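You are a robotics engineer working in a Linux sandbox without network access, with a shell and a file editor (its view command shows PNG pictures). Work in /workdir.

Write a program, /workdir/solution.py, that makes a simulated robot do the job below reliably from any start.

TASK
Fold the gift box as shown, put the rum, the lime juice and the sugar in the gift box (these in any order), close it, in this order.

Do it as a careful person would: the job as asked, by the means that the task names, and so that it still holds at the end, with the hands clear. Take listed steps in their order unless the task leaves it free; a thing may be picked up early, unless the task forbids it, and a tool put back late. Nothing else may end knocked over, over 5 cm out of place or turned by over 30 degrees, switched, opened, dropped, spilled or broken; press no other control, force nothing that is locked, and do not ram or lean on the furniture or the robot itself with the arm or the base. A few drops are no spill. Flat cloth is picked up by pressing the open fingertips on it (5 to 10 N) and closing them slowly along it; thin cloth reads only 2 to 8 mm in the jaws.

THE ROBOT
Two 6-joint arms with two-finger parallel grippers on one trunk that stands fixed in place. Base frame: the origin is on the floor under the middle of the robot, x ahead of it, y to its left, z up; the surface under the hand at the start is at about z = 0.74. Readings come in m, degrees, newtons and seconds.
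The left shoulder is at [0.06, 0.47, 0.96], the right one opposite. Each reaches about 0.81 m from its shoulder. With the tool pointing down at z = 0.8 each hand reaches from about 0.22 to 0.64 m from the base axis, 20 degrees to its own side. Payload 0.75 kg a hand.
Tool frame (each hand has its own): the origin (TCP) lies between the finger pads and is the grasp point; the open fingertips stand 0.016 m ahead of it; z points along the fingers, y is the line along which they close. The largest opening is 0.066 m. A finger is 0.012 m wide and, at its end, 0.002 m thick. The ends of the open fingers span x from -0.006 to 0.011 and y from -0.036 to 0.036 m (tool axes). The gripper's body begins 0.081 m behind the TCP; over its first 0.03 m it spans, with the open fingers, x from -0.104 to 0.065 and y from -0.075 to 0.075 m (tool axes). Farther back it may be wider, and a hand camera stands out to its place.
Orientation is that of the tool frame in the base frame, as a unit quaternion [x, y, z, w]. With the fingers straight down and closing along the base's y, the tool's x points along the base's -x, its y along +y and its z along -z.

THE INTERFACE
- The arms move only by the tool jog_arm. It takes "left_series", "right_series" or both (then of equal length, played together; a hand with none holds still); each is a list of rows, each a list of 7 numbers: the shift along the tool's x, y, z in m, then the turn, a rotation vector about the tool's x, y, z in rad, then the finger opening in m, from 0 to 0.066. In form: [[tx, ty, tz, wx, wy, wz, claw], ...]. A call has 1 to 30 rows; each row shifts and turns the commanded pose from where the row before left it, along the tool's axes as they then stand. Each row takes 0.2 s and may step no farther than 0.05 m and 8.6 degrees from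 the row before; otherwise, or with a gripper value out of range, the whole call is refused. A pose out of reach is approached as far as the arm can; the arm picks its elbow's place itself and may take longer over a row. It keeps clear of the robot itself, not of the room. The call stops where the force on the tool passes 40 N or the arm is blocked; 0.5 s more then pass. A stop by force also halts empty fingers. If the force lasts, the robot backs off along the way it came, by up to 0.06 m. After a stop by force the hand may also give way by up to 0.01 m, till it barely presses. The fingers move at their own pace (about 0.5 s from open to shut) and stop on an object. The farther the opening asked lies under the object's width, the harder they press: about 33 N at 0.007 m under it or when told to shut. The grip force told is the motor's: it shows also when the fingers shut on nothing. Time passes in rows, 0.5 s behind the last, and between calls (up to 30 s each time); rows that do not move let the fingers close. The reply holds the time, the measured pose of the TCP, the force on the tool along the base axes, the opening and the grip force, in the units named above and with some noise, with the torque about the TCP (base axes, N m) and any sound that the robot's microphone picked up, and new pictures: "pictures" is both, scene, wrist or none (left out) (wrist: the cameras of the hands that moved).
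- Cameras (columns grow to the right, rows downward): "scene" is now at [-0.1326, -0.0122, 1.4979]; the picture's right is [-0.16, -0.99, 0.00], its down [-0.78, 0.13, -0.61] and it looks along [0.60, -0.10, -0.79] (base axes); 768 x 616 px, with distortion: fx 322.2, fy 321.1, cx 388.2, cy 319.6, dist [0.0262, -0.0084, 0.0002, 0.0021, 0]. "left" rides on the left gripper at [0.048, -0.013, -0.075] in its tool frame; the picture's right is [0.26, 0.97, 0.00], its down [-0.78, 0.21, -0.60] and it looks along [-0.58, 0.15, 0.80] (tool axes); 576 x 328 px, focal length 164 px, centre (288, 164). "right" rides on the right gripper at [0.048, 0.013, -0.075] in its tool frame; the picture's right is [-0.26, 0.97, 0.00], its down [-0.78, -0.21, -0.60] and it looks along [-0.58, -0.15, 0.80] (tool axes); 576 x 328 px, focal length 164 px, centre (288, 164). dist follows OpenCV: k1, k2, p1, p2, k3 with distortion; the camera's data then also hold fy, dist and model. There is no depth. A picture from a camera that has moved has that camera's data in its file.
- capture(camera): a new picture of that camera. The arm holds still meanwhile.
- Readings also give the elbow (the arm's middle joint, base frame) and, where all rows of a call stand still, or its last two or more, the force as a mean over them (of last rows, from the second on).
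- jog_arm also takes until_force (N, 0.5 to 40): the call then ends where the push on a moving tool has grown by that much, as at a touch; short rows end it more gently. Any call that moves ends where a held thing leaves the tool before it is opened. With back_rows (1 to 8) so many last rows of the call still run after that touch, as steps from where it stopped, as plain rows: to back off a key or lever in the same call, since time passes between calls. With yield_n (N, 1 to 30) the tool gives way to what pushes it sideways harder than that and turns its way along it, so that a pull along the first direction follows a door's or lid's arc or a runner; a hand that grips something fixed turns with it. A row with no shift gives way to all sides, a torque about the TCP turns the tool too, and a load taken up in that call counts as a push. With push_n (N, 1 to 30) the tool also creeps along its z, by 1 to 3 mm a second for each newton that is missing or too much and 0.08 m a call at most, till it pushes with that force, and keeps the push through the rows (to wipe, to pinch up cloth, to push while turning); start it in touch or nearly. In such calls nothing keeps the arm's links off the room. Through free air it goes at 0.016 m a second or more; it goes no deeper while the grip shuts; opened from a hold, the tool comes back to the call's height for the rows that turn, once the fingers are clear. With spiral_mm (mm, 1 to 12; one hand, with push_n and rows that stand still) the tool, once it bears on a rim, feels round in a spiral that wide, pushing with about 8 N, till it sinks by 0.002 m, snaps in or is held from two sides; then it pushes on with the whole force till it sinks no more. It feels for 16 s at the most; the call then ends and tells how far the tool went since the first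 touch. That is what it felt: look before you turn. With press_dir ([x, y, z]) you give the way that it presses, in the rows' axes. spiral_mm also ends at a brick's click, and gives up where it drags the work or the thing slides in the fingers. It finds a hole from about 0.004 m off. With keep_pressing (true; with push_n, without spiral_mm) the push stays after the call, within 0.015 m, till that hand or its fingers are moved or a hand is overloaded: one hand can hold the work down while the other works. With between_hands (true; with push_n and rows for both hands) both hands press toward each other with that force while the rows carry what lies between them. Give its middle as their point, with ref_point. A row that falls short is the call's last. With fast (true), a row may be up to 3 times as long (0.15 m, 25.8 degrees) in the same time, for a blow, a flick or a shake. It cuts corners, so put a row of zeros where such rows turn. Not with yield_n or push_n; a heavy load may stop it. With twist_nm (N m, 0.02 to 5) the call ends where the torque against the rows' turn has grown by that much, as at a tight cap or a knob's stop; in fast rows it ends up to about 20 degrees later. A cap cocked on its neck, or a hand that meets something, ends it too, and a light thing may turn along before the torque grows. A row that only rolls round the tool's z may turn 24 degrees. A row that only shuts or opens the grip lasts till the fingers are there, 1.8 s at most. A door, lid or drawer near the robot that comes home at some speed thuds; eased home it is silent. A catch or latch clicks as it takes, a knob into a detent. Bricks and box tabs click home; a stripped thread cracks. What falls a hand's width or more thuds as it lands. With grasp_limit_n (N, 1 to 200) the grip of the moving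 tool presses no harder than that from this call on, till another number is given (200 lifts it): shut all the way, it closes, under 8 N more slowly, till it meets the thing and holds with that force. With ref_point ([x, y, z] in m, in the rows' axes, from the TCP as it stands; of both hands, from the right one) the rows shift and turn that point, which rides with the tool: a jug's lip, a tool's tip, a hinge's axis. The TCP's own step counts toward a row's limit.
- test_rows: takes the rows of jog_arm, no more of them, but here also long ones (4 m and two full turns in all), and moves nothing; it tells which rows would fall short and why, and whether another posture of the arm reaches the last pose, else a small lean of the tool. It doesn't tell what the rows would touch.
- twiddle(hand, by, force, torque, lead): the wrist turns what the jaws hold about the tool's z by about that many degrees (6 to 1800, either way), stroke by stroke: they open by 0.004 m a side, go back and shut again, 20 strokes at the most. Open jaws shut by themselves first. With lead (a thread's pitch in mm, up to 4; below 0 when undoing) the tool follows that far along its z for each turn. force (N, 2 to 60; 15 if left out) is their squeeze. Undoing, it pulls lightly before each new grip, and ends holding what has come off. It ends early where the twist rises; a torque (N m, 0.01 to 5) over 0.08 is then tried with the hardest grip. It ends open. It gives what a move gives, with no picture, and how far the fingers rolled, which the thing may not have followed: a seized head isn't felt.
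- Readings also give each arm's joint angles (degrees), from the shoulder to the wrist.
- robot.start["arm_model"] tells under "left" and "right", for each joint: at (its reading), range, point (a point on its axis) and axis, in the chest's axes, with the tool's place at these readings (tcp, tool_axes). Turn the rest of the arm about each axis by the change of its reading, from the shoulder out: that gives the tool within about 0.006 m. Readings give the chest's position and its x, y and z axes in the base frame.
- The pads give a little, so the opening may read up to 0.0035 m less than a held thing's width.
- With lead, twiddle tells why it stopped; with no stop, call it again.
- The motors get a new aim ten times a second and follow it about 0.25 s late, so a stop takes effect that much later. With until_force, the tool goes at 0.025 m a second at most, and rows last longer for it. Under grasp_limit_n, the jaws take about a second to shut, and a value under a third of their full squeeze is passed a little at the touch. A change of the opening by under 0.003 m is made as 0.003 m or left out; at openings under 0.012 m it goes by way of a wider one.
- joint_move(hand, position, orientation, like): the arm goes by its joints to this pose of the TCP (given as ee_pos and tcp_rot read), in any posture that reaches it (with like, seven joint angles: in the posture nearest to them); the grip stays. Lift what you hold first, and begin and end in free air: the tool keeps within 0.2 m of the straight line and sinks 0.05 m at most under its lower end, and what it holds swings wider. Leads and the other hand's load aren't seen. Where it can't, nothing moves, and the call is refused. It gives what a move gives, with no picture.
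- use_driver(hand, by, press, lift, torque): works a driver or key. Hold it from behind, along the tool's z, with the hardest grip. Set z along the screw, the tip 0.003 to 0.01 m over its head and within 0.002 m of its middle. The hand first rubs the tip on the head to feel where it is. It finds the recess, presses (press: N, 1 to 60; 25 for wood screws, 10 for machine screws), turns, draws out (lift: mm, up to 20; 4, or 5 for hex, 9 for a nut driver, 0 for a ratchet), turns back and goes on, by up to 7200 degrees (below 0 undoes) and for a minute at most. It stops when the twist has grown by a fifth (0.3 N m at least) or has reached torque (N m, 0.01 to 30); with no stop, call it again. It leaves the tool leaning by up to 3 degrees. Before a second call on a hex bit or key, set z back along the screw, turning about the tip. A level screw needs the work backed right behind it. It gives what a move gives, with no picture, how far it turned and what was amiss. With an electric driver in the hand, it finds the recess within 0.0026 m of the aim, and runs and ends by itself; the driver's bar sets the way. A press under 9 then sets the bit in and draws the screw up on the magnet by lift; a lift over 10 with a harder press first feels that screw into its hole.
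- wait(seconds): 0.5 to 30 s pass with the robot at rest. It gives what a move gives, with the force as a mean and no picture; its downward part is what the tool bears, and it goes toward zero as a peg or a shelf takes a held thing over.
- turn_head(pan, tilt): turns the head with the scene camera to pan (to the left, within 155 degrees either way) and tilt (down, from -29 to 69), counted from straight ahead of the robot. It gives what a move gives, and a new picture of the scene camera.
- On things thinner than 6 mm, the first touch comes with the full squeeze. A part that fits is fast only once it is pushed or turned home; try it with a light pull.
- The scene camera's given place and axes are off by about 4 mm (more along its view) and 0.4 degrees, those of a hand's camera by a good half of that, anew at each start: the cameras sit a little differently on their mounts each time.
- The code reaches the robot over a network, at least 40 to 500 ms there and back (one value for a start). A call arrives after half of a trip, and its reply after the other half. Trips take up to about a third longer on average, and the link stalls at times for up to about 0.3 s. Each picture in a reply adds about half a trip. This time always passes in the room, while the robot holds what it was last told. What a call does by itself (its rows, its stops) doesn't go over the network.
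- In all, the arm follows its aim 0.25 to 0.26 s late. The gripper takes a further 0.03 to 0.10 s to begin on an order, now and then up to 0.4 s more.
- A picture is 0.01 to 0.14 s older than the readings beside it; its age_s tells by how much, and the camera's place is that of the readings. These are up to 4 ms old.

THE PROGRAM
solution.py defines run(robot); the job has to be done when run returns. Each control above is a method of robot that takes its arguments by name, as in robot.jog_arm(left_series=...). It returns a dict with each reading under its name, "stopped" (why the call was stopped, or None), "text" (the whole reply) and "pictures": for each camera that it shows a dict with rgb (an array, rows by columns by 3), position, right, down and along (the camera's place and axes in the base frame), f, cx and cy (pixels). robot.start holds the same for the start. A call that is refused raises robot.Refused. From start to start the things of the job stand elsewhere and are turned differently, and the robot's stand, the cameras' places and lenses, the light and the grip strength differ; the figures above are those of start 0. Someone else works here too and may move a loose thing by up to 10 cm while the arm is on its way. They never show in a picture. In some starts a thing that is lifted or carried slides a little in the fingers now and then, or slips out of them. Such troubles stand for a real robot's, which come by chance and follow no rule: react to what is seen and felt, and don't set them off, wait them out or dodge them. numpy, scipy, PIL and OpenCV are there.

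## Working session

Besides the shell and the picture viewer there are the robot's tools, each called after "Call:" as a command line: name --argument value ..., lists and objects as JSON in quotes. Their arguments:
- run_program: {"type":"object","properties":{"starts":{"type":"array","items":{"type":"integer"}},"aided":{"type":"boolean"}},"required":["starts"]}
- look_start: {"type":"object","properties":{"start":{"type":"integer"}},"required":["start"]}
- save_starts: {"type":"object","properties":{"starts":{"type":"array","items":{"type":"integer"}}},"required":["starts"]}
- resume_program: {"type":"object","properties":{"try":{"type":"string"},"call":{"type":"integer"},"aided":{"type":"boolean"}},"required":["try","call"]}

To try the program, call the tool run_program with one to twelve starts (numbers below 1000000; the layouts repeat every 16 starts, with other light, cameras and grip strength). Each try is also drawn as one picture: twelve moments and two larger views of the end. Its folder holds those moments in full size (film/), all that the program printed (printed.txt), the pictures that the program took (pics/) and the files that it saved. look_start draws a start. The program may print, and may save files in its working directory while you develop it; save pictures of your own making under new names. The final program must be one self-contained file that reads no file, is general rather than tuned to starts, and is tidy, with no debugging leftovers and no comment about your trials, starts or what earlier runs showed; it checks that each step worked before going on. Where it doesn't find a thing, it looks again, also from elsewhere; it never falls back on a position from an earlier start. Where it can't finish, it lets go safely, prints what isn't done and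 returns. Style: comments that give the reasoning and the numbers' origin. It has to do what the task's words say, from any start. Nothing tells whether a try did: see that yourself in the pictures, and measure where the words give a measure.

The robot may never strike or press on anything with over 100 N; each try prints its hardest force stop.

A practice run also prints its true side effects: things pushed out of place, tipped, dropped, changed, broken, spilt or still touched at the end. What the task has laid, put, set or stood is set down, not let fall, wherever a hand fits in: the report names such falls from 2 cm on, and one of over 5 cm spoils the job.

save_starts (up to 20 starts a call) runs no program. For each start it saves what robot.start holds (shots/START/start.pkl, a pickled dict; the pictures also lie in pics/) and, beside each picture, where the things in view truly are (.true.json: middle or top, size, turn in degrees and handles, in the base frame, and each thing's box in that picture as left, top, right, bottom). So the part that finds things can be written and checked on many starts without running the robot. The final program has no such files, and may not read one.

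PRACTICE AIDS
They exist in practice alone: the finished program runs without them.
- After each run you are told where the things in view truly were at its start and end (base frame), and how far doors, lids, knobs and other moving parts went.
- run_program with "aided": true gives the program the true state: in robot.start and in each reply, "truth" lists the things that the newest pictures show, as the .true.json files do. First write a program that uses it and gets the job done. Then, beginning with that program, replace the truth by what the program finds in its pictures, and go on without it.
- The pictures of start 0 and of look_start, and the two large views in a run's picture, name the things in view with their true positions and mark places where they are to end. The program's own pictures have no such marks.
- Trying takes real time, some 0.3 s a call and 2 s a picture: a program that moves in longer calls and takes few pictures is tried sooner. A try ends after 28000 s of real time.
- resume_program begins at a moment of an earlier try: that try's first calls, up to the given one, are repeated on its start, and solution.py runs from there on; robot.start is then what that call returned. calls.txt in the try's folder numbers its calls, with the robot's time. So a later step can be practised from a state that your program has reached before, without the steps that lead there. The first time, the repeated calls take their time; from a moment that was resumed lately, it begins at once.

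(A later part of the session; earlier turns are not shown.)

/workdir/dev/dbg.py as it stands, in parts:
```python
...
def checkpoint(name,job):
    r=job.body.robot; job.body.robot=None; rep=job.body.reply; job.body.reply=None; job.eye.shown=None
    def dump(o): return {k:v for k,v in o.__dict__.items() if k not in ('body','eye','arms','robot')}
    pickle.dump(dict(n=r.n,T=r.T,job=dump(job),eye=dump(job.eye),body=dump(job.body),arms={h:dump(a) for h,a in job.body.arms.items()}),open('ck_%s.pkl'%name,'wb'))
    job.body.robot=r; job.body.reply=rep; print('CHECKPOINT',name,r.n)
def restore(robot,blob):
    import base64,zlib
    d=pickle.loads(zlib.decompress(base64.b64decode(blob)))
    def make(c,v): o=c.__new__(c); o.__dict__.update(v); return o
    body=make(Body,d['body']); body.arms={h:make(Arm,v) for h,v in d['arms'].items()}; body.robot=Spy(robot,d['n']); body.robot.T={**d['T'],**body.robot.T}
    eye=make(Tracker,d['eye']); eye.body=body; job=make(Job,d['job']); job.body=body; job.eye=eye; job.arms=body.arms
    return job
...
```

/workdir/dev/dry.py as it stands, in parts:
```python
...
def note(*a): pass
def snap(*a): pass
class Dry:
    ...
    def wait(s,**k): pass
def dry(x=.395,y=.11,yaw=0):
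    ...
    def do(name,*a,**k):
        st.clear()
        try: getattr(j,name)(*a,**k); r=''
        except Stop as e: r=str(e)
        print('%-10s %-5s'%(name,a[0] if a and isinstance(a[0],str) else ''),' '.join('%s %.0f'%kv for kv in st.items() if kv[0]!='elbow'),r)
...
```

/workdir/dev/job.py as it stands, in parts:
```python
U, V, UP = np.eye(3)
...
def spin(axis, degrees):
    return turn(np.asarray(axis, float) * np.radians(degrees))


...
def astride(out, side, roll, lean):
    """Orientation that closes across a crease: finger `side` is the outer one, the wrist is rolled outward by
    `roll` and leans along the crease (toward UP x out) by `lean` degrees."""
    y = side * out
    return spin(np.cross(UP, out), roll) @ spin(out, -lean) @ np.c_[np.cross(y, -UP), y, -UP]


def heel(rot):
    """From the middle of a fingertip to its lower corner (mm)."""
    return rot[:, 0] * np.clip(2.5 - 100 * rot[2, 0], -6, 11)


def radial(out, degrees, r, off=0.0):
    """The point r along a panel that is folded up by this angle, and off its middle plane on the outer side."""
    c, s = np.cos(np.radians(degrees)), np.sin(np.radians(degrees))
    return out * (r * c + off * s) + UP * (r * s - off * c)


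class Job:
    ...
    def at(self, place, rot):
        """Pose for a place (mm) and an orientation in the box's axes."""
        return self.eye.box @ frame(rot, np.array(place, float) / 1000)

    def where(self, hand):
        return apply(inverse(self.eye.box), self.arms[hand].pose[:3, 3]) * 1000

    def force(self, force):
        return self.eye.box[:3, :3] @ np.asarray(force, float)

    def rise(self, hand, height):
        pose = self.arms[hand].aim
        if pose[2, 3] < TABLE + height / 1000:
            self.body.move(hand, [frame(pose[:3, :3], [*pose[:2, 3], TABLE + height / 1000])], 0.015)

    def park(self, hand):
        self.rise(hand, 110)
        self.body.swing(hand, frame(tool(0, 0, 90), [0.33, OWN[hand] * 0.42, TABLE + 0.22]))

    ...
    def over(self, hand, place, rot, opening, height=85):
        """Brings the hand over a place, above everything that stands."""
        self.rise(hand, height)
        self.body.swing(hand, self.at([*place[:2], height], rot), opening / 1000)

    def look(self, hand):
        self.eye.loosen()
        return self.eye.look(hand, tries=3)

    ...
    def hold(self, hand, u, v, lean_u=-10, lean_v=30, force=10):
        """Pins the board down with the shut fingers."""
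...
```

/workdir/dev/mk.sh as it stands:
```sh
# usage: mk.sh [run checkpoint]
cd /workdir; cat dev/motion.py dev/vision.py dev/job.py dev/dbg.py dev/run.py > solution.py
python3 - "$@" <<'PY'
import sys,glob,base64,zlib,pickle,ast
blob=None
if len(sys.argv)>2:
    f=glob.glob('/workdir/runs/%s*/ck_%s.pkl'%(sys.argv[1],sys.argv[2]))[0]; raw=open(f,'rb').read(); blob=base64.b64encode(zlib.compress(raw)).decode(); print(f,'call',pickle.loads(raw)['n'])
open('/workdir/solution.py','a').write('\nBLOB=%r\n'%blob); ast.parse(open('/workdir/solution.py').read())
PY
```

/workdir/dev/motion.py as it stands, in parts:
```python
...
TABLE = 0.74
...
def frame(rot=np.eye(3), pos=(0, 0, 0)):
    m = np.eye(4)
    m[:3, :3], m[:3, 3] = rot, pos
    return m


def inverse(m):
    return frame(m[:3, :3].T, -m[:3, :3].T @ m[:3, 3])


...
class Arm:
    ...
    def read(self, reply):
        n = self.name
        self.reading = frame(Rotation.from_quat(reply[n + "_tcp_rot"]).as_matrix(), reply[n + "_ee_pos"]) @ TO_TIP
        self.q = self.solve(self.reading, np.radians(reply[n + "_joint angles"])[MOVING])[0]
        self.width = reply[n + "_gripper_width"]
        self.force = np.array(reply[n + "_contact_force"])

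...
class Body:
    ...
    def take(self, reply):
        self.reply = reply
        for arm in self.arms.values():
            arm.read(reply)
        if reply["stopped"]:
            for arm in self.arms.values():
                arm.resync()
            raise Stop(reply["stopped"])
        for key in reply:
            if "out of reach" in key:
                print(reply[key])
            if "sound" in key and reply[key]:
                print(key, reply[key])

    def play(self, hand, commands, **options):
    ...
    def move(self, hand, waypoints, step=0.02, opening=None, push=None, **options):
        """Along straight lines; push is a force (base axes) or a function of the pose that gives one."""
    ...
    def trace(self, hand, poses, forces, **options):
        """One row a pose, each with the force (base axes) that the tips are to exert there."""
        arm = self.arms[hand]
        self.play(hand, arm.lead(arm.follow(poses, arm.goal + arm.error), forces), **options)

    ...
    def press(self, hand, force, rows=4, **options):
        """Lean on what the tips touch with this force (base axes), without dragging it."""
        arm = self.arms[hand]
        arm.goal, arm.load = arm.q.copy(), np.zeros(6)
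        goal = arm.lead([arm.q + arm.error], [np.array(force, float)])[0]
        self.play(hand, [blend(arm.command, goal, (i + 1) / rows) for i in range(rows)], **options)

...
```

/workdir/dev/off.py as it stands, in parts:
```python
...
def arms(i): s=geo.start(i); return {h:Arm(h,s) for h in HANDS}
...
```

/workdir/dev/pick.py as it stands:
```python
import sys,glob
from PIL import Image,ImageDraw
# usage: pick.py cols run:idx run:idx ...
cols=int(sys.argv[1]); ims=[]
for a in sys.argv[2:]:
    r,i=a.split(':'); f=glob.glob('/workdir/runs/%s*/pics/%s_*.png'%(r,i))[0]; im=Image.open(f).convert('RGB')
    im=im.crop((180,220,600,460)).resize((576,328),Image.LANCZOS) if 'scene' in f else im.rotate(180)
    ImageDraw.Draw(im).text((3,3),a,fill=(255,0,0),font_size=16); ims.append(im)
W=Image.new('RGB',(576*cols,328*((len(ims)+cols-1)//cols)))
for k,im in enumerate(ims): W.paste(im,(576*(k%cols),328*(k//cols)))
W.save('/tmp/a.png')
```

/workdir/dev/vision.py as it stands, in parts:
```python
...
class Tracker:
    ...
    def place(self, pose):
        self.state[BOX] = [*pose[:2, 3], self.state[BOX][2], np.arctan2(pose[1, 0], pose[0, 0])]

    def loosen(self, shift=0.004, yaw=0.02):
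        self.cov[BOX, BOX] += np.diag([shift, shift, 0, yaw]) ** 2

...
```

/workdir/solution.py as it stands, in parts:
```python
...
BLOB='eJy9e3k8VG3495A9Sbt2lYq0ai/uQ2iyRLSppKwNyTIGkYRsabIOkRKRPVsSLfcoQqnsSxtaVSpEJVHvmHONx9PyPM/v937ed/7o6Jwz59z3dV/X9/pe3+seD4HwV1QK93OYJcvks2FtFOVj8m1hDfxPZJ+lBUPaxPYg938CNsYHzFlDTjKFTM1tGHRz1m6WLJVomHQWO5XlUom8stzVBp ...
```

```bash
cd /workdir; python3 - <<'E'
s=open('dev/motion.py').read()
s=s.replace("""            if "sound" in key and reply[key]:
                print(key, reply[key])
""","")
open('dev/motion.py','w').write(s)
E
cat >> dev/job.py <<'E'

    def take_front(self):
        """The left hand grips the double front wall."""
        rot = astride(V, 1, 0, 0)
        self.over("left", (0, 93.3), rot, 40, 85)
        self.look("left")
        self.body.move("left", [self.at([0, 93.3, 30], rot)], 0.01)
        self.body.grip("left", 0, 5, grasp_limit_n=200)
        note('front', self.arms["left"].width * 1000, self.where("left"))

    def carry(self, goal):
        grip = inverse(self.eye.box) @ self.arms["left"].aim
        self.body.move("left", [goal @ grip], 0.01)
        self.eye.place(self.arms["left"].pose @ inverse(grip))

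    def raise_lid(self, upto=30):
        body, hand, rot = self.body, "right", astride(-V, -1, 35, 0)
        held = self.arms["left"].aim
        self.over(hand, (0, -396), rot, 0, 85)
        body.move(hand, [self.at([0, -400, 35], rot)], 0.012)
        self.eye.loosen(0.002, 0.02)
        self.eye.look(hand, tries=3)
        body.move(hand, [self.at([0, -390, 4], rot)], 0.008)
        edge = self.at([0, 98.2, 0], np.eye(3))
        body.move("left", [edge @ frame(spin(U, -4)) @ inverse(edge) @ held] * 4)
        snap(body, '   pitched', hand)
        body.move(hand, [self.at([0, -380, 3], rot), self.at([0, -370, 6], rot)], 0.003)
        body.move("left", [held] * 3)
        body.press("left", -5 * UP)
        snap(body, '   down', hand)
        arc = lambda angles: [self.at(np.array([0, -96.7, 1.5]) + radial(-V, a, 279, 4) - 12 * radial(-V, 72, 1), rot) for a in angles]
        body.move(hand, arc(np.arange(4, upto + 1, 1.0)))
        snap(body, '   raised', hand)
        body.move(hand, arc(np.arange(upto, 3, -2.0)) + [self.at([0, -405, 10], rot)])
        self.rise(hand, 110)

    def fold_wing(self, su, upto=168, v=-280, lean=20, roll=12):
        body, hand, out, side = self.body, "right", su * U, su
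        crease, width = np.array([su * 87.2, v, 1.5]), 45.2

        def pose(angle, shift=np.zeros(3)):
            rho = np.interp(angle, [50, 130], [roll, 0])
            rot = astride(out, side, rho, -su * lean)
            tip = radial(out, angle, width, 1.5) - np.interp(angle, [10, 70], [8, 11]) * radial(out, max(angle, 90 - rho), 1)
            return self.at(crease + tip + shift - heel(rot) - 33 * side * rot[:, 1], rot)

        first = inverse(self.eye.box) @ pose(12, 10 * out)
        self.over(hand, first[:3, 3] * 1000, first[:3, :3], 66, 100)
        self.look(hand)
        body.move(hand, [pose(12, 10 * out + 35 * UP)], 0.012)
        snap(body, '   above', hand)
        self.hold("left", 0, -185, 0, 35, 12)
        snap(body, '   held', hand)
E
cat > /tmp/d.py <<'E'
import sys; sys.path.insert(0,'/workdir/dev')
from dry import *
j=dry(.362,.088,2); j.eye.angles={}
j.do('take_front'); j.do('carry',frame(np.eye(3),[.39,.19,TABLE])); j.do('raise_lid')
j.do('hold','left',0,-185,0,35,12)
for su in (1,-1):
  j.do('sweep','right',[su*87.2,-280],su*U,45.2,su,10,168,12,-su*20)
  j.do('sweep','right',[su*87.2,-280],su*U,45.2,-su,10,168,12,-su*20)
j.do('sweep','right',[0,-332.6],-V,44,-1,10,168,20,0)
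E
python3 /tmp/d.py
```

```text
take_front       hands 461 table 118 plate 123 -card -394 straight 103 J5 46 limit 41 
carry            hands 484 table 118 plate 126 -card -424 straight 106 J5 42 limit 41 
raise_lid        hands 359 table 39 plate 136 -card -460 straight 110 J5 34 limit 37 
hold       left  hands 210 table 39 plate 155 -card -463 straight 87 J5 31 limit 24 
sweep      right hands 57 table 58 plate 161 -card -545 straight 47 J5 39 limit 9 
sweep      right hands 19 table 68 plate 161 -card -544 straight 45 J5 39 limit 8 
sweep      right hands 57 table 58 plate 9 -card -454 straight 65 J5 11 limit 25 
sweep      right hands 19 table 68 plate 9 -card -386 straight 97 J5 12 limit 34 
sweep      right hands 3 table 79 plate 63 -card -446 straight 75 J5 29 limit 24 
```

```bash
cd /workdir; python3 - <<'E'
s=open('dev/job.py').read()
i=s.index("    def fold_wing")
s=s[:i]+'''    def fold_lid_edge(self, su, upto=170, dwell=5):
        """Folds a wing (su is 1 or -1) or the flap (su is 0) of the hovering lid."""
        body, hand = self.body, "right"
        rot = astride(-V, su or -1, 40, 0)
        corner = rot[:, 0] * {1: 11, -1: 11, 0: 2.5}[su] * (1 if not su else np.sign(-su * rot[0, 0]))
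        corner = rot[:, 0] * (2.5 if not su else 11 if su * rot[0, 0] < 0 else -6)

        def tip(angle):
            if su:
                return np.array([su * 87.2, np.interp(angle, [70, 100], [-313, -300]), 1.5]) + radial(su * U, angle, 32, np.interp(angle, [0, 40], [-1.5, 2]))
            return np.array([0, -332.6, 1.5]) + radial(-V, angle, 44, 4) - np.interp(angle, [10, 70], [6, 10]) * radial(-V, max(angle, 67), 1)

        pose = lambda angle, shift=np.zeros(3): self.at(tip(angle) - corner + shift, rot)
        first = np.array([tip(0)[0], -313 if su else -372.5, 3]) - tip(0)
        self.over(hand, tip(0) - 30 * V, rot, 0, 110)
        self.look(hand)
        body.move(hand, [pose(0, first - 25 * V + 40 * UP), pose(0, first - 20 * V + 2 * UP)], 0.012)
        body.move(hand, [pose(0, first)], 0.004)
        snap(body, '   under', hand)
        self.hold("left", 0, -190, 0, 35, 12)
        snap(body, '   held', hand)
        push = lambda a: self.force(radial(su * U if su else -V, a + 90, 1 + a / 60))
        for part in np.array_split(np.arange(4 if su else 20, upto + 1, 3), 3):
            body.trace(hand, [pose(a) for a in part], [push(a) for a in part])
            snap(body, '   at %d %s %s' % (part[-1], 1000 * (self.arms[hand].pose - pose(part[-1]))[:3, 3], self.arms[hand].force), hand)
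        body.robot.wait(seconds=dwell)
        body.move(hand, [pose(a) for a in np.arange(upto, 69, -8)])
        self.rise(hand, 120)
        self.rise("left", 90)
'''
s=s.replace("""        corner = rot[:, 0] * {1: 11, -1: 11, 0: 2.5}[su] * (1 if not su else np.sign(-su * rot[0, 0]))
""","")
open('dev/job.py','w').write(s)
E
cat > /tmp/d.py <<'E'
import sys; sys.path.insert(0,'/workdir/dev')
from dry import *
for pos in ([.37,.19,TABLE],[.37,.15,TABLE]):
  j=dry(.362,.088,2); j.eye.angles={}
  j.do('take_front'); j.do('carry',frame(np.eye(3),pos)); j.do('raise_lid')
  for su in (1,-1,0): j.do('fold_lid_edge',su)
E
python3 /tmp/d.py
cat > dev/run.py <<'E'
def run(robot):
    j=restore(robot,BLOB); b=j.body
    try:
        b.grip('right',0.035); j.park('right')
        j.take_front(); j.carry(frame(np.eye(3),[.37,.18,TABLE])); snap(b)
        j.raise_lid(); b.grip('left',0.04); j.rise('left',90); snap(b); checkpoint('hover',j)
        for su in (1,-1,0):
            j.fold_lid_edge(su); snap(b); checkpoint('lid%d'%su,j)
    except Stop as e: print(e); snap(b,'','right'); j.rise('right',120)
E
sh dev/mk.sh 057 front
```

```text
take_front       hands 461 table 118 plate 123 -card -394 straight 103 J5 46 limit 41 
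carry            hands 484 table 118 plate 124 -card -404 straight 106 J5 40 limit 42 
raise_lid        hands 359 table 39 plate 126 -card -440 straight 114 J5 32 limit 39 
fold_lid_edge       hands 368 table 136 plate 138 -card -456 straight 90 J5 43 limit 9 the right hand can't reach [ 0.5 -0.1  0.8]
fold_lid_edge       hands 111 table 29 plate 10 -card -443 straight 90 J5 27 limit 18 
fold_lid_edge       hands 109 table 29 plate 71 -card -447 straight 90 J5 28 limit 25 
take_front       hands 461 table 118 plate 123 -card -394 straight 103 J5 46 limit 41 
carry            hands 484 table 118 plate 125 -card -404 straight 106 J5 43 limit 41 
raise_lid        hands 359 table 39 plate 124 -card -440 straight 112 J5 34 limit 40 
fold_lid_edge       hands 369 table 136 plate 139 -card -456 straight 94 J5 46 limit 4 the right hand can't reach [ 0.5 -0.2  0.8]
fold_lid_edge       hands 111 table 29 plate 10 -card -443 straight 80 J5 30 limit 13 
fold_lid_edge       hands 109 table 29 plate 72 -card -447 straight 80 J5 30 limit 21 
/workdir/runs/057_start9/ck_front.pkl call 281
```

```bash
cd /workdir; sed -i 's/rot = astride(-V, su or -1, 40, 0)/rot = astride(-V, -1, 40, 0)/' dev/job.py; python3 /tmp/d.py | grep fold; sh dev/mk.sh 057 front
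```

```text
fold_lid_edge       hands 111 table 29 plate 135 -card -575 straight 83 J5 28 limit 21 
fold_lid_edge       hands 111 table 29 plate 10 -card -453 straight 90 J5 27 limit 25 
fold_lid_edge       hands 109 table 29 plate 71 -card -447 straight 90 J5 28 limit 25 
fold_lid_edge       hands 111 table 29 plate 135 -card -575 straight 80 J5 30 limit 21 
fold_lid_edge       hands 111 table 29 plate 10 -card -453 straight 80 J5 30 limit 21 
fold_lid_edge       hands 109 table 29 plate 72 -card -447 straight 80 J5 30 limit 21 
/workdir/runs/057_start9/ck_front.pkl call 281
```

Call:
resume_program --try "057_start9" --call 281 --aided true

```text
start 9: the program ran to its end; ended at 718 s after 90 calls; force stops 0; side effects: none; picture: runs/058_start9/film.png
truly, at the start (base frame, m): gift box middle [0.406, 0.096, 0.741], turned 180.0 degrees; rum middle [0.667, 0.404, 0.751], turned 123.0 degrees; gift box inside top [0.405, 0.094, 0.743], turned 180.0 degrees; lime juice middle [0.609, -0.444, 0.75], turned 69.0 degrees; sugar middle [0.325, -0.393, 0.751], turned -136.0 degrees; gift box front wall middle [0.406, 0.219, 0.741], turned to -0.0 degrees (shut 90.0, open 0.0); gift box wall top middle [0.407, 0.249, 0.741], turned to -0.0 degrees (shut 90.0, open 0.0); gift box right front ear middle [0.288, 0.219, 0.741], turned to -0.0 degrees (shut 90.0, open 0.0); gift box inner wall middle [0.407, 0.278, 0.741], turned to -0.0 degrees (shut 90.0, open 0.0); gift box right side middle [0.287, 0.097, 0.741], turned to 0.0 degrees (shut 90.0, open 0.0); gift box left front ear middle [0.524, 0.217, 0.741], turned to -0.0 degrees (shut 90.0, open 0.0); gift box right lid wing middle [0.296, -0.148, 0.741], turned to 0.0 degrees (shut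 90.0, open 0.0); gift box left side middle [0.524, 0.095, 0.741], turned to 0.0 degrees (shut 90.0, open 0.0); gift box lid middle [0.404, -0.145, 0.741], turned to 0.0 degrees (shut 90.0, open 0.0); gift box right back ear middle [0.287, -0.026, 0.741], turned to 0.0 degrees (shut 90.0, open 0.0); gift box back wall middle [0.405, -0.027, 0.741], turned to -0.0 degrees (shut 90.0, open 0.0)
truly, at the end (base frame, m): gift box middle [0.373, 0.197, 0.742], turned 179.0 degrees; rum middle [0.667, 0.404, 0.751], turned 123.0 degrees; gift box inside top [0.373, 0.196, 0.744], turned 179.0 degrees; lime juice middle [0.609, -0.444, 0.75], turned 69.0 degrees; sugar middle [0.325, -0.393, 0.751], turned -136.0 degrees; gift box lid middle [0.37, -0.044, 0.742], turned to 1.3 degrees (shut 90.0, open 0.0); gift box back wall middle [0.371, 0.074, 0.742], turned to -1.6 degrees (shut 90.0, open 0.0); gift box right back ear middle [0.308, 0.097, 0.77], turned to 74.8 degrees (shut 90.0, open 0.0); gift box left back ear middle [0.435, 0.096, 0.77], turned to 75.3 degrees (shut 90.0, open 0.0); gift box lid flap middle [0.368, -0.157, 0.742], turned to 0.1 degrees (shut 90.0, open 0.0); gift box right lid wing middle [0.262, -0.046, 0.742], turned to 0.2 degrees (shut 90.0, open 0.0); gift box left lid wing middle [0.477, -0.049, 0.742], turned to 0.4 degrees (shut 90.0, open 0.0); gift box right side middle [0.281, 0.199, 0.769], turned to 88.8 degrees (shut 90.0, open 0.0); gift box left side middle [0.465, 0.196, 0.769], turned to 88.8 degrees (shut 90.0, open 0.0); gift box wall top middle [0.374, 0.291, 0.795], turned to 81.0 degrees (shut 90.0, open 0.0); gift box inner wall middle [0.374, 0.287, 0.769], turned to 98.1 degrees (shut 90.0, open 0.0)
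truly, parts that move: gift box front wall turns from 90 (shut) to 0 (open) degrees: -0 at the start, -0 to 90.5 on the way, 89.5 at the end; gift box wall top turns from 90 (shut) to 0 (open) degrees: -0 at the start, -0 to 81.7 on the way, 81 at the end; gift box right front ear turns from 90 (shut) to 0 (open) degrees: -0 at the start, -0 to -0 on the way, -0 at the end; gift box inner wall turns from 90 (shut) to 0 (open) degrees: -0 at the start, -0 to 103.1 on the way, 98.1 at the end; gift box right side turns from 90 (shut) to 0 (open) degrees: 0 at the start, 0 to 90.2 on the way, 88.8 at the end; gift box left front ear turns from 90 (shut) to 0 (open) degrees: -0 at the start, -0 to 90 on the way, 89.6 at the end; gift box right lid wing turns from 90 (shut) to 0 (open) degrees: 0 at the start, 0 to 0.2 on the way, 0.2 at the end; gift box left side turns from 90 (shut) to 0 (open) degrees: 0 at the start, 0 to 88.9 on the way, 88.8 at the end
741] 180.0 t0 FW90 WT82 IW99 fFE90 fBE75 fS89 nS90 LID2
   raised #303 box [0.371, 0.182, 0.742] 180.0 t0 FW90 WT82 IW99 fBE75 nBE75 FL3 fS89 nS89 LID18
 #308 box [0.371, 0.183, 0.742] -180.0 t0 FW90 WT81 IW98 fBE75 nBE75 FL1 fS89 nS89 LID4
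CHECKPOINT hover 308
   under #313 box [0.371, 0.183, 0.742] -180.0 t0 FW90 WT81 IW98 fBE75 nBE75 FL1 fS89 nS89 LID4
   hold [-1.2 -2.1 -0.4] [ 3.4 -6.  19.4]
   held #318 box [0.372, 0.181, 0.742] -180.0 t0 FW90 WT81 IW98 fBE75 nBE75 FL1 fS89 nS89 LID1 BW-2
   at 58 [-3.9  0.2 -3.4] [ 4.2  1.8 -5.3] #320 box [0.372, 0.182, 0.742] -180.0 t0 FW90 WT81 IW98 fBE75 nBE75 FL1 fS89 nS89 LID1 BW-2
   at 115 [-7.9  0.1 -7.5] [11.1  5.7 -6.1] #322 box [0.372, 0.182, 0.742] -180.0 t0 FW90 WT81 IW98 fBE75 nBE75 FL1 fS89 nS89 LID1 BW-2
   at 169 [-6.5 -2.2 -7.7] [3.8 1.  4.3] #324 box [0.372, 0.182, 0.742] -180.0 t0 FW90 WT81 IW98 fBE75 nBE75 FL1 fS89 nS89 LID1 BW-2
 #329 box [0.371, 0.184, 0.742] -180.0 t0 WT81 IW98 fBE75 nBE75 FL1 fS89 nS89 LID1 BW-2
CHECKPOINT lid1 329
   look ('right', 290, 352, 2.2, True) err [1.9 5. ] 0.6
   under #334 box [0.374, 0.187, 0.742] 180.0 t0 WT81 IW98 fBE75 nBE75 FL1 fS89 nS89 LID1 BW-2
   hold [ 0.9  2.4 -0.4] [ 2.2 -6.3 19.7]
   held #339 box [0.376, 0.187, 0.742] 179.0 t0 WT81 IW98 fBE75 nBE75 FL1 fS89 nS89 LID1 BW-2
   at 58 [2.9 0.7 1.1] [-2.6 -2.7 -6.4] #341 box [0.376, 0.188, 0.742] 179.0 t0 WT81 IW98 fBE75 nBE75 FL1 fS89 nS89 LID1 BW-2
   at 115 [ 3.2 -1.3 -1.7] [-6.3 -4.2  4. ] #343 box [0.376, 0.188, 0.742] 179.0 t0 WT81 IW98 fBE75 nBE75 FL1 fS89 nS89 LID1 BW-2
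   at 169 [-2.8 -3.2 -6.1] [-6.9 -4.4  5.4] #345 box [0.376, 0.188, 0.742] 179.0 t0 WT81 IW98 fBE75 nBE75 FL1 fS89 nS89 LID1 BW-2
 #350 box [0.375, 0.191, 0.742] 179.0 t0 WT81 IW98 fBE75 nBE75 FL1 fS89 nS89 LID1 BW-2
CHECKPOINT lid-1 350
   under #355 box [0.375, 0.196, 0.742] 179.0 t0 WT81 IW98 fBE75 nBE75 fS89 nS89 LID1 BW-2
   hold [-3.2 -0.2 -0.3] [  8.9 -10.7  18.7]
   held #360 box [0.376, 0.194, 0.742] 179.0 t0 WT81 IW98 fBE75 nBE75 fS89 nS89 LID1 BW-2
   at 68 [-0.7  1.4  0.6] [-1.7 -1.5 -5.5] #362 box [0.375, 0.194, 0.742] 179.0 t0 WT81 IW98 fBE75 nBE75 fS89 nS89 LID1 BW-2
   at 119 [-1.1  0.9 -0.7] [-5.9 -5.2  4.6] #364 box [0.375, 0.194, 0.742] 179.0 t0 WT81 IW98 fBE75 nBE75 fS89 nS89 LID1 BW-2
   at 170 [-2.2 -2.6 -6.6] [-6.9 -5.8  3.9] #366 box [0.375, 0.194, 0.742] 179.0 t0 WT81 IW98 fBE75 nBE75 fS89 nS89 LID1 BW-2
 #371 box [0.373, 0.197, 0.742] 179.0 t0 WT81 IW98 fBE75 nBE75 fS89 nS89 LID1 BW-2
CHECKPOINT lid0 371
```

```bash
cd /workdir; head -8 runs/058_start9/printed.txt; L=($(ls runs/058_start9/pics/*right.png | head -6 | sed 's/.*\///; s/_.*//')); echo ${L[@]}; python3 dev/pick.py 2 058:${L[1]} 058:${L[2]} 058:${L[3]} 058:${L[5]}
```

```text
   front 8.4 [-0.9 94.9 29.8]
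 #291 box [0.371, 0.177, 0.743] 180.0 t0 FW90 WT82 IW99 fBE75 nBE75 fS89 nS90
   pitched #297 box [0.37, 0.179, 0.748] 180.0 t4 FW90 WT82 IW99 fBE75 nBE75 fS89 nS90 LID-1
   down #301 box [0.371, 0.182, 0.741] 180.0 t0 FW90 WT82 IW99 fFE90 fBE75 fS89 nS90 LID2
   raised #303 box [0.371, 0.182, 0.742] 180.0 t0 FW90 WT82 IW99 fBE75 nBE75 FL3 fS89 nS89 LID18
 #308 box [0.371, 0.183, 0.742] -180.0 t0 FW90 WT81 IW98 fBE75 nBE75 FL1 fS89 nS89 LID4
CHECKPOINT hover 308
   under #313 box [0.371, 0.183, 0.742] -180.0 t0 FW90 WT81 IW98 fBE75 nBE75 FL1 fS89 nS89 LID4
350 353 357 359 367 370
```

View /tmp/a.png

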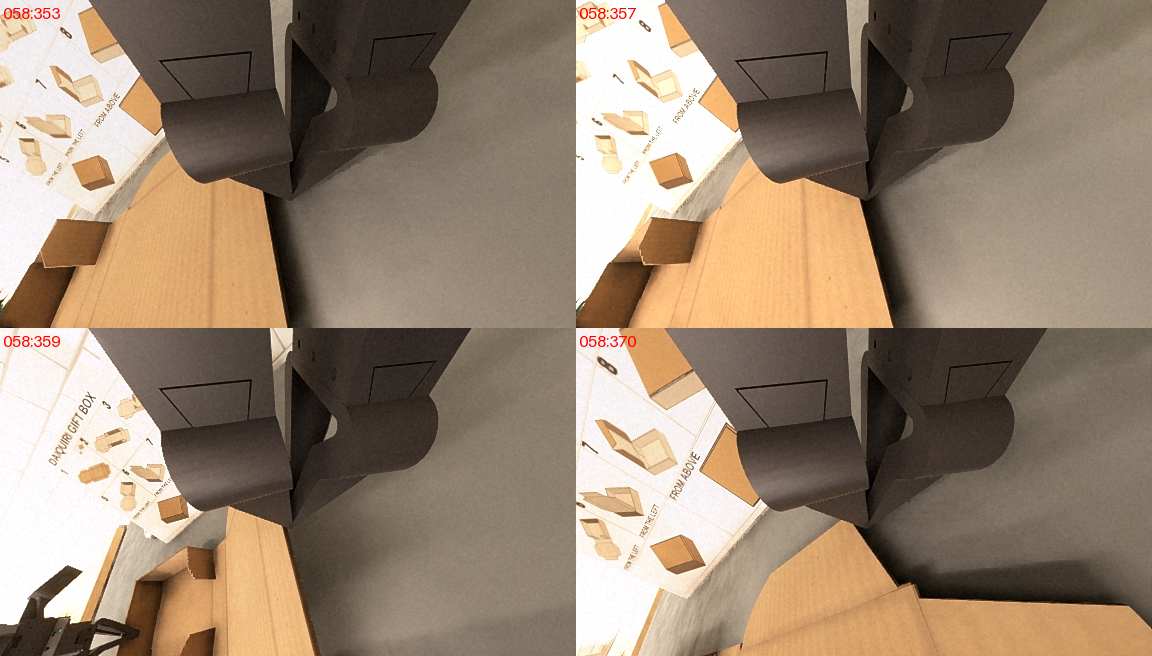

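```bash
cd /workdir; cat dev/motion.py
```

```text
import numpy as np
import cv2
from scipy.spatial.transform import Rotation

HANDS = ("left", "right")
TABLE = 0.74
TIP = 0.016
OPEN = 0.066


def turn(vec):
    """Rotation matrix of a rotation vector."""
    return cv2.Rodrigues(np.asarray(vec, float))[0]


def turn_between(a, b):
    """Rotation vector (outer axes) that takes orientation a to orientation b."""
    return Rotation.from_matrix(b @ a.T).as_rotvec()


def unit(v):
    v = np.asarray(v, float)
    return v / np.linalg.norm(v)


def frame(rot=np.eye(3), pos=(0, 0, 0)):
    m = np.eye(4)
    m[:3, :3], m[:3, 3] = rot, pos
    return m


def inverse(m):
    return frame(m[:3, :3].T, -m[:3, :3].T @ m[:3, 3])


def apply(m, points):
    return np.asarray(points, float) @ m[:3, :3].T + m[:3, 3]


def blend(a, b, s):
    return frame(turn(s * turn_between(a[:3, :3], b[:3, :3])) @ a[:3, :3], a[:3, 3] + s * (b[:3, 3] - a[:3, 3]))


def gap(a, b):
    return np.linalg.norm(a[:3, 3] - b[:3, 3]), np.degrees(np.linalg.norm(turn_between(a[:3, :3], b[:3, :3])))


TO_TIP = frame(pos=(0, 0, TIP))
MOVING = [0, 1, 3, 4, 5, 6]
MAX_ROLL, SPARE_ROLL = np.radians([170, 22])
STIFFNESS = np.array([155.0, 155, 155, 80, 80, 80])


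class Stop(Exception):
    """A step can't go on as planned."""


class Arm:
    """Kinematics of one arm; all poses are those of the point between the fingertips."""

    def __init__(self, name, start):
        self.name = name
        model, chest = start["arm_model"][name], np.array(start["chest position"])
        self.axes = np.array([unit(model["axis"][j]) for j in MOVING])
        self.points = np.array(model["point"])[MOVING] + chest
        self.q0 = np.radians(model["at"])[MOVING]
        self.limits = np.radians(model["range"])[MOVING]
        self.limits[5] += [-SPARE_ROLL, SPARE_ROLL]
        u, _, vt = np.linalg.svd(np.array(model["tool_axes"]).T)
        self.home = frame(u @ vt, np.array(model["tcp"]) + chest) @ TO_TIP
        self.error = np.zeros(6)
        self.friction = np.radians([[0, -0.4, 0, 0, -0.2, 0], [0.2, 1.15, 0.58, 0.25, 0.35, 0.25]]).T.copy()
        self.doubt = np.tile(np.diag(np.radians([0.5, 0.15]) ** 2), (6, 1, 1))
        self.read(start)
        self.resync()
        self.opening = float(np.clip(self.width, 0, OPEN))

    def read(self, reply):
        n = self.name
        self.reading = frame(Rotation.from_quat(reply[n + "_tcp_rot"]).as_matrix(), reply[n + "_ee_pos"]) @ TO_TIP
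        self.q = self.solve(self.reading, np.radians(reply[n + "_joint angles"])[MOVING])[0]
        self.width = reply[n + "_gripper_width"]
        self.force = np.array(reply[n + "_contact_force"])

    def resync(self):
        """The robot now commands the pose that it measures."""
        self.command, self.goal = self.reading.copy(), self.q.copy()
        self.slack, self.load, self.travel = np.zeros((3, 6))

    @property
    def pose(self):
        return self.forward(self.q + self.error)[0]

    @property
    def aim(self):
        return self.forward(self.goal + self.error)[0]

    def forward(self, q):
        rot, pos, axes, points = np.eye(3), np.zeros(3), [], []
        for axis, point, angle in zip(self.axes, self.points, q - self.q0):
            axes.append(rot @ axis)
            points.append(rot @ point + pos)
            step = turn(axis * angle)
            pos = pos + rot @ (point - step @ point)
            rot = rot @ step
        pose, axes, points = frame(rot, pos) @ self.home, np.array(axes), np.array(points)
        return pose, np.vstack([np.cross(axes, pose[:3, 3] - points).T, axes.T]), points

    def solve(self, pose, q, rounds=40):
        for _ in range(rounds):
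            now, jac, _ = self.forward(q)
            miss = np.r_[pose[:3, 3] - now[:3, 3], cv2.Rodrigues(pose[:3, :3] @ now[:3, :3].T)[0].ravel()]
            if np.abs(miss).max() < 2e-5:
                break
            step = np.linalg.solve(jac.T @ jac + 1e-5 * np.eye(6), jac.T @ miss)
            q = np.clip(q + step * min(1, 0.3 / np.abs(step).max()), *self.limits.T)
        return q, np.abs(miss).max()

    def posture(self, pose):
        """True joint angles for a pose, with the elbow up and the wrist bent down; None if out of reach."""
        for roll in (0, 2, -2):
            q, miss = self.solve(pose, np.array([0.7, 0.5, 1.7, 0, 0.9, roll]))
            if miss < 1e-3 and q[4] > 0 and abs(q[3]) < 2.3:
                return q
        return None

    def follow(self, poses, q):
        """True joint angles along these poses, going on from q."""
        path = []
        for pose in poses:
            q, miss = self.solve(pose, q)
            if miss > 2e-3:
                raise Stop(f"the {self.name} hand can't reach {pose[:3, 3].round(3)}")
            path.append(q)
        return path

    def lead(self, path, forces):
        """Commands that make the joints follow this path and the tips push with these forces."""
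        commands = []
        for q, force in zip(path, forces):
            q = np.r_[q[:5], np.clip(q[5], -MAX_ROLL, MAX_ROLL)]
            step, load = q - self.error - self.goal, self.forward(q)[1][:3].T @ force / STIFFNESS
            self.slack = np.clip(self.slack + 12 * step + 3 * (load - self.load), -self.friction[:, 1], self.friction[:, 1])
            self.travel = np.where(step * self.travel >= 0, self.travel, 0) + step
            self.goal, self.load = q - self.error, load
            commands.append(self.forward(self.goal + self.friction[:, 0] + self.slack + load)[0])
        return commands

    def learn(self, moved):
        """After a move through free air, what each joint lags is its friction plus its unbalanced weight."""
        lag = self.solve(self.command, self.q)[0] - self.q
        for j in range(6):
            self.doubt[j] += np.diag(np.radians([0.3, 0.03]) ** 2) * min(1.0, moved / 0.15)
            if abs(self.travel[j]) < np.radians(1.0) or (j in (3, 5) and abs(self.q[4]) < 0.25):
                continue
            seen = np.array([1.0, np.sign(self.travel[j])])
            gain = self.doubt[j] @ seen / (seen @ self.doubt[j] @ seen + np.radians(0.13) ** 2)
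            self.friction[j] += gain * (lag[j] - seen @ self.friction[j])
            self.doubt[j] -= np.outer(gain, seen @ self.doubt[j])
        self.friction[:, 1] = np.maximum(self.friction[:, 1], np.radians(0.05))

    def rows(self, commands):
        rows, last = [], self.command @ inverse(TO_TIP)
        for command in commands:
            now = command @ inverse(TO_TIP)
            step = inverse(last) @ now
            rows.append([*map(float, step[:3, 3]), *map(float, Rotation.from_matrix(step[:3, :3]).as_rotvec()), self.opening])
            last = now
        return rows


def sample(start, waypoints, step, step_deg=6.0):
    poses = []
    for end in waypoints:
        dist, angle = gap(start, end)
        n = max(1, int(np.ceil(max(dist / step, angle / step_deg) - 1e-6)))
        poses += [blend(start, end, (i + 1) / n) for i in range(n)]
        start = end
    return poses


class Body:
    def __init__(self, robot):
        self.robot = robot
        self.arms = {h: Arm(h, robot.start) for h in HANDS}

    def take(self, reply):
        self.reply = reply
        for arm in self.arms.values():
            arm.read(reply)
        if reply["stopped"]:
            for arm in self.arms.values():
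                arm.resync()
            raise Stop(reply["stopped"])
        for key in reply:
            if "out of reach" in key:
                print(reply[key])

    def play(self, hand, commands, **options):
        arm = self.arms[hand]
        commands = sample(arm.command, commands, 0.04, 8.0)
        for i in range(0, len(commands), 30):
            rows = arm.rows(commands[i:i + 30])
            arm.command = commands[i:i + 30][-1]
            self.take(self.robot.jog_arm(**{hand + "_series": rows}, **options))

    def move(self, hand, waypoints, step=0.02, opening=None, push=None, **options):
        """Along straight lines; push is a force (base axes) or a function of the pose that gives one."""
        arm = self.arms[hand]
        poses = sample(arm.aim, waypoints, step)
        moved = gap(arm.aim, poses[-1])[0]
        if opening is not None:
            arm.opening = float(opening)
        forces = [np.zeros(3) if push is None else push(p) if callable(push) else np.array(push, float) for p in poses]
        self.play(hand, arm.lead(arm.follow(poses, arm.goal + arm.error), forces), **options)
        if push is None:
            arm.learn(moved)

    def trace(self, hand, poses, forces, **options):
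        """One row a pose, each with the force (base axes) that the tips are to exert there."""
        arm = self.arms[hand]
        self.play(hand, arm.lead(arm.follow(poses, arm.goal + arm.error), forces), **options)

    def together(self, paths, force):
        """Both hands at once along their poses (30 at most), each pushing with this force."""
        series = {}
        for hand, poses in paths.items():
            arm = self.arms[hand]
            commands = arm.lead(arm.follow(poses, arm.goal + arm.error), [force] * len(poses))
            series[hand + "_series"], arm.command = arm.rows(commands), commands[-1]
        self.take(self.robot.jog_arm(**series))

    def swing(self, hand, pose, opening=None):
        """Through free air by the joints, which can't run into the wrist's singular pose or a joint's end."""
        arm = self.arms[hand]
        start, end = arm.goal + arm.error, arm.posture(pose)
        if end is None:
            raise Stop(f"the {hand} hand can't reach {pose[:3, 3].round(3)}")
        moved = gap(arm.aim, pose)[0]
        n = int(max(moved / 0.025, np.abs(end - start).max() / 0.1)) + 2
        if opening is not None:
            arm.opening = float(opening)
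        ease = np.sin(np.linspace(0, np.pi / 2, n + 1)[1:])
        self.play(hand, arm.lead([start + s * (end - start) for s in ease], np.zeros((n, 3))))
        arm.learn(moved)

    def press(self, hand, force, rows=4, **options):
        """Lean on what the tips touch with this force (base axes), without dragging it."""
        arm = self.arms[hand]
        arm.goal, arm.load = arm.q.copy(), np.zeros(6)
        goal = arm.lead([arm.q + arm.error], [np.array(force, float)])[0]
        self.play(hand, [blend(arm.command, goal, (i + 1) / rows) for i in range(rows)], **options)

    def grip(self, hand, opening, rows=3, **options):
        arm = self.arms[hand]
        arm.opening = float(opening)
        self.play(hand, [arm.command] * rows, **options)
```

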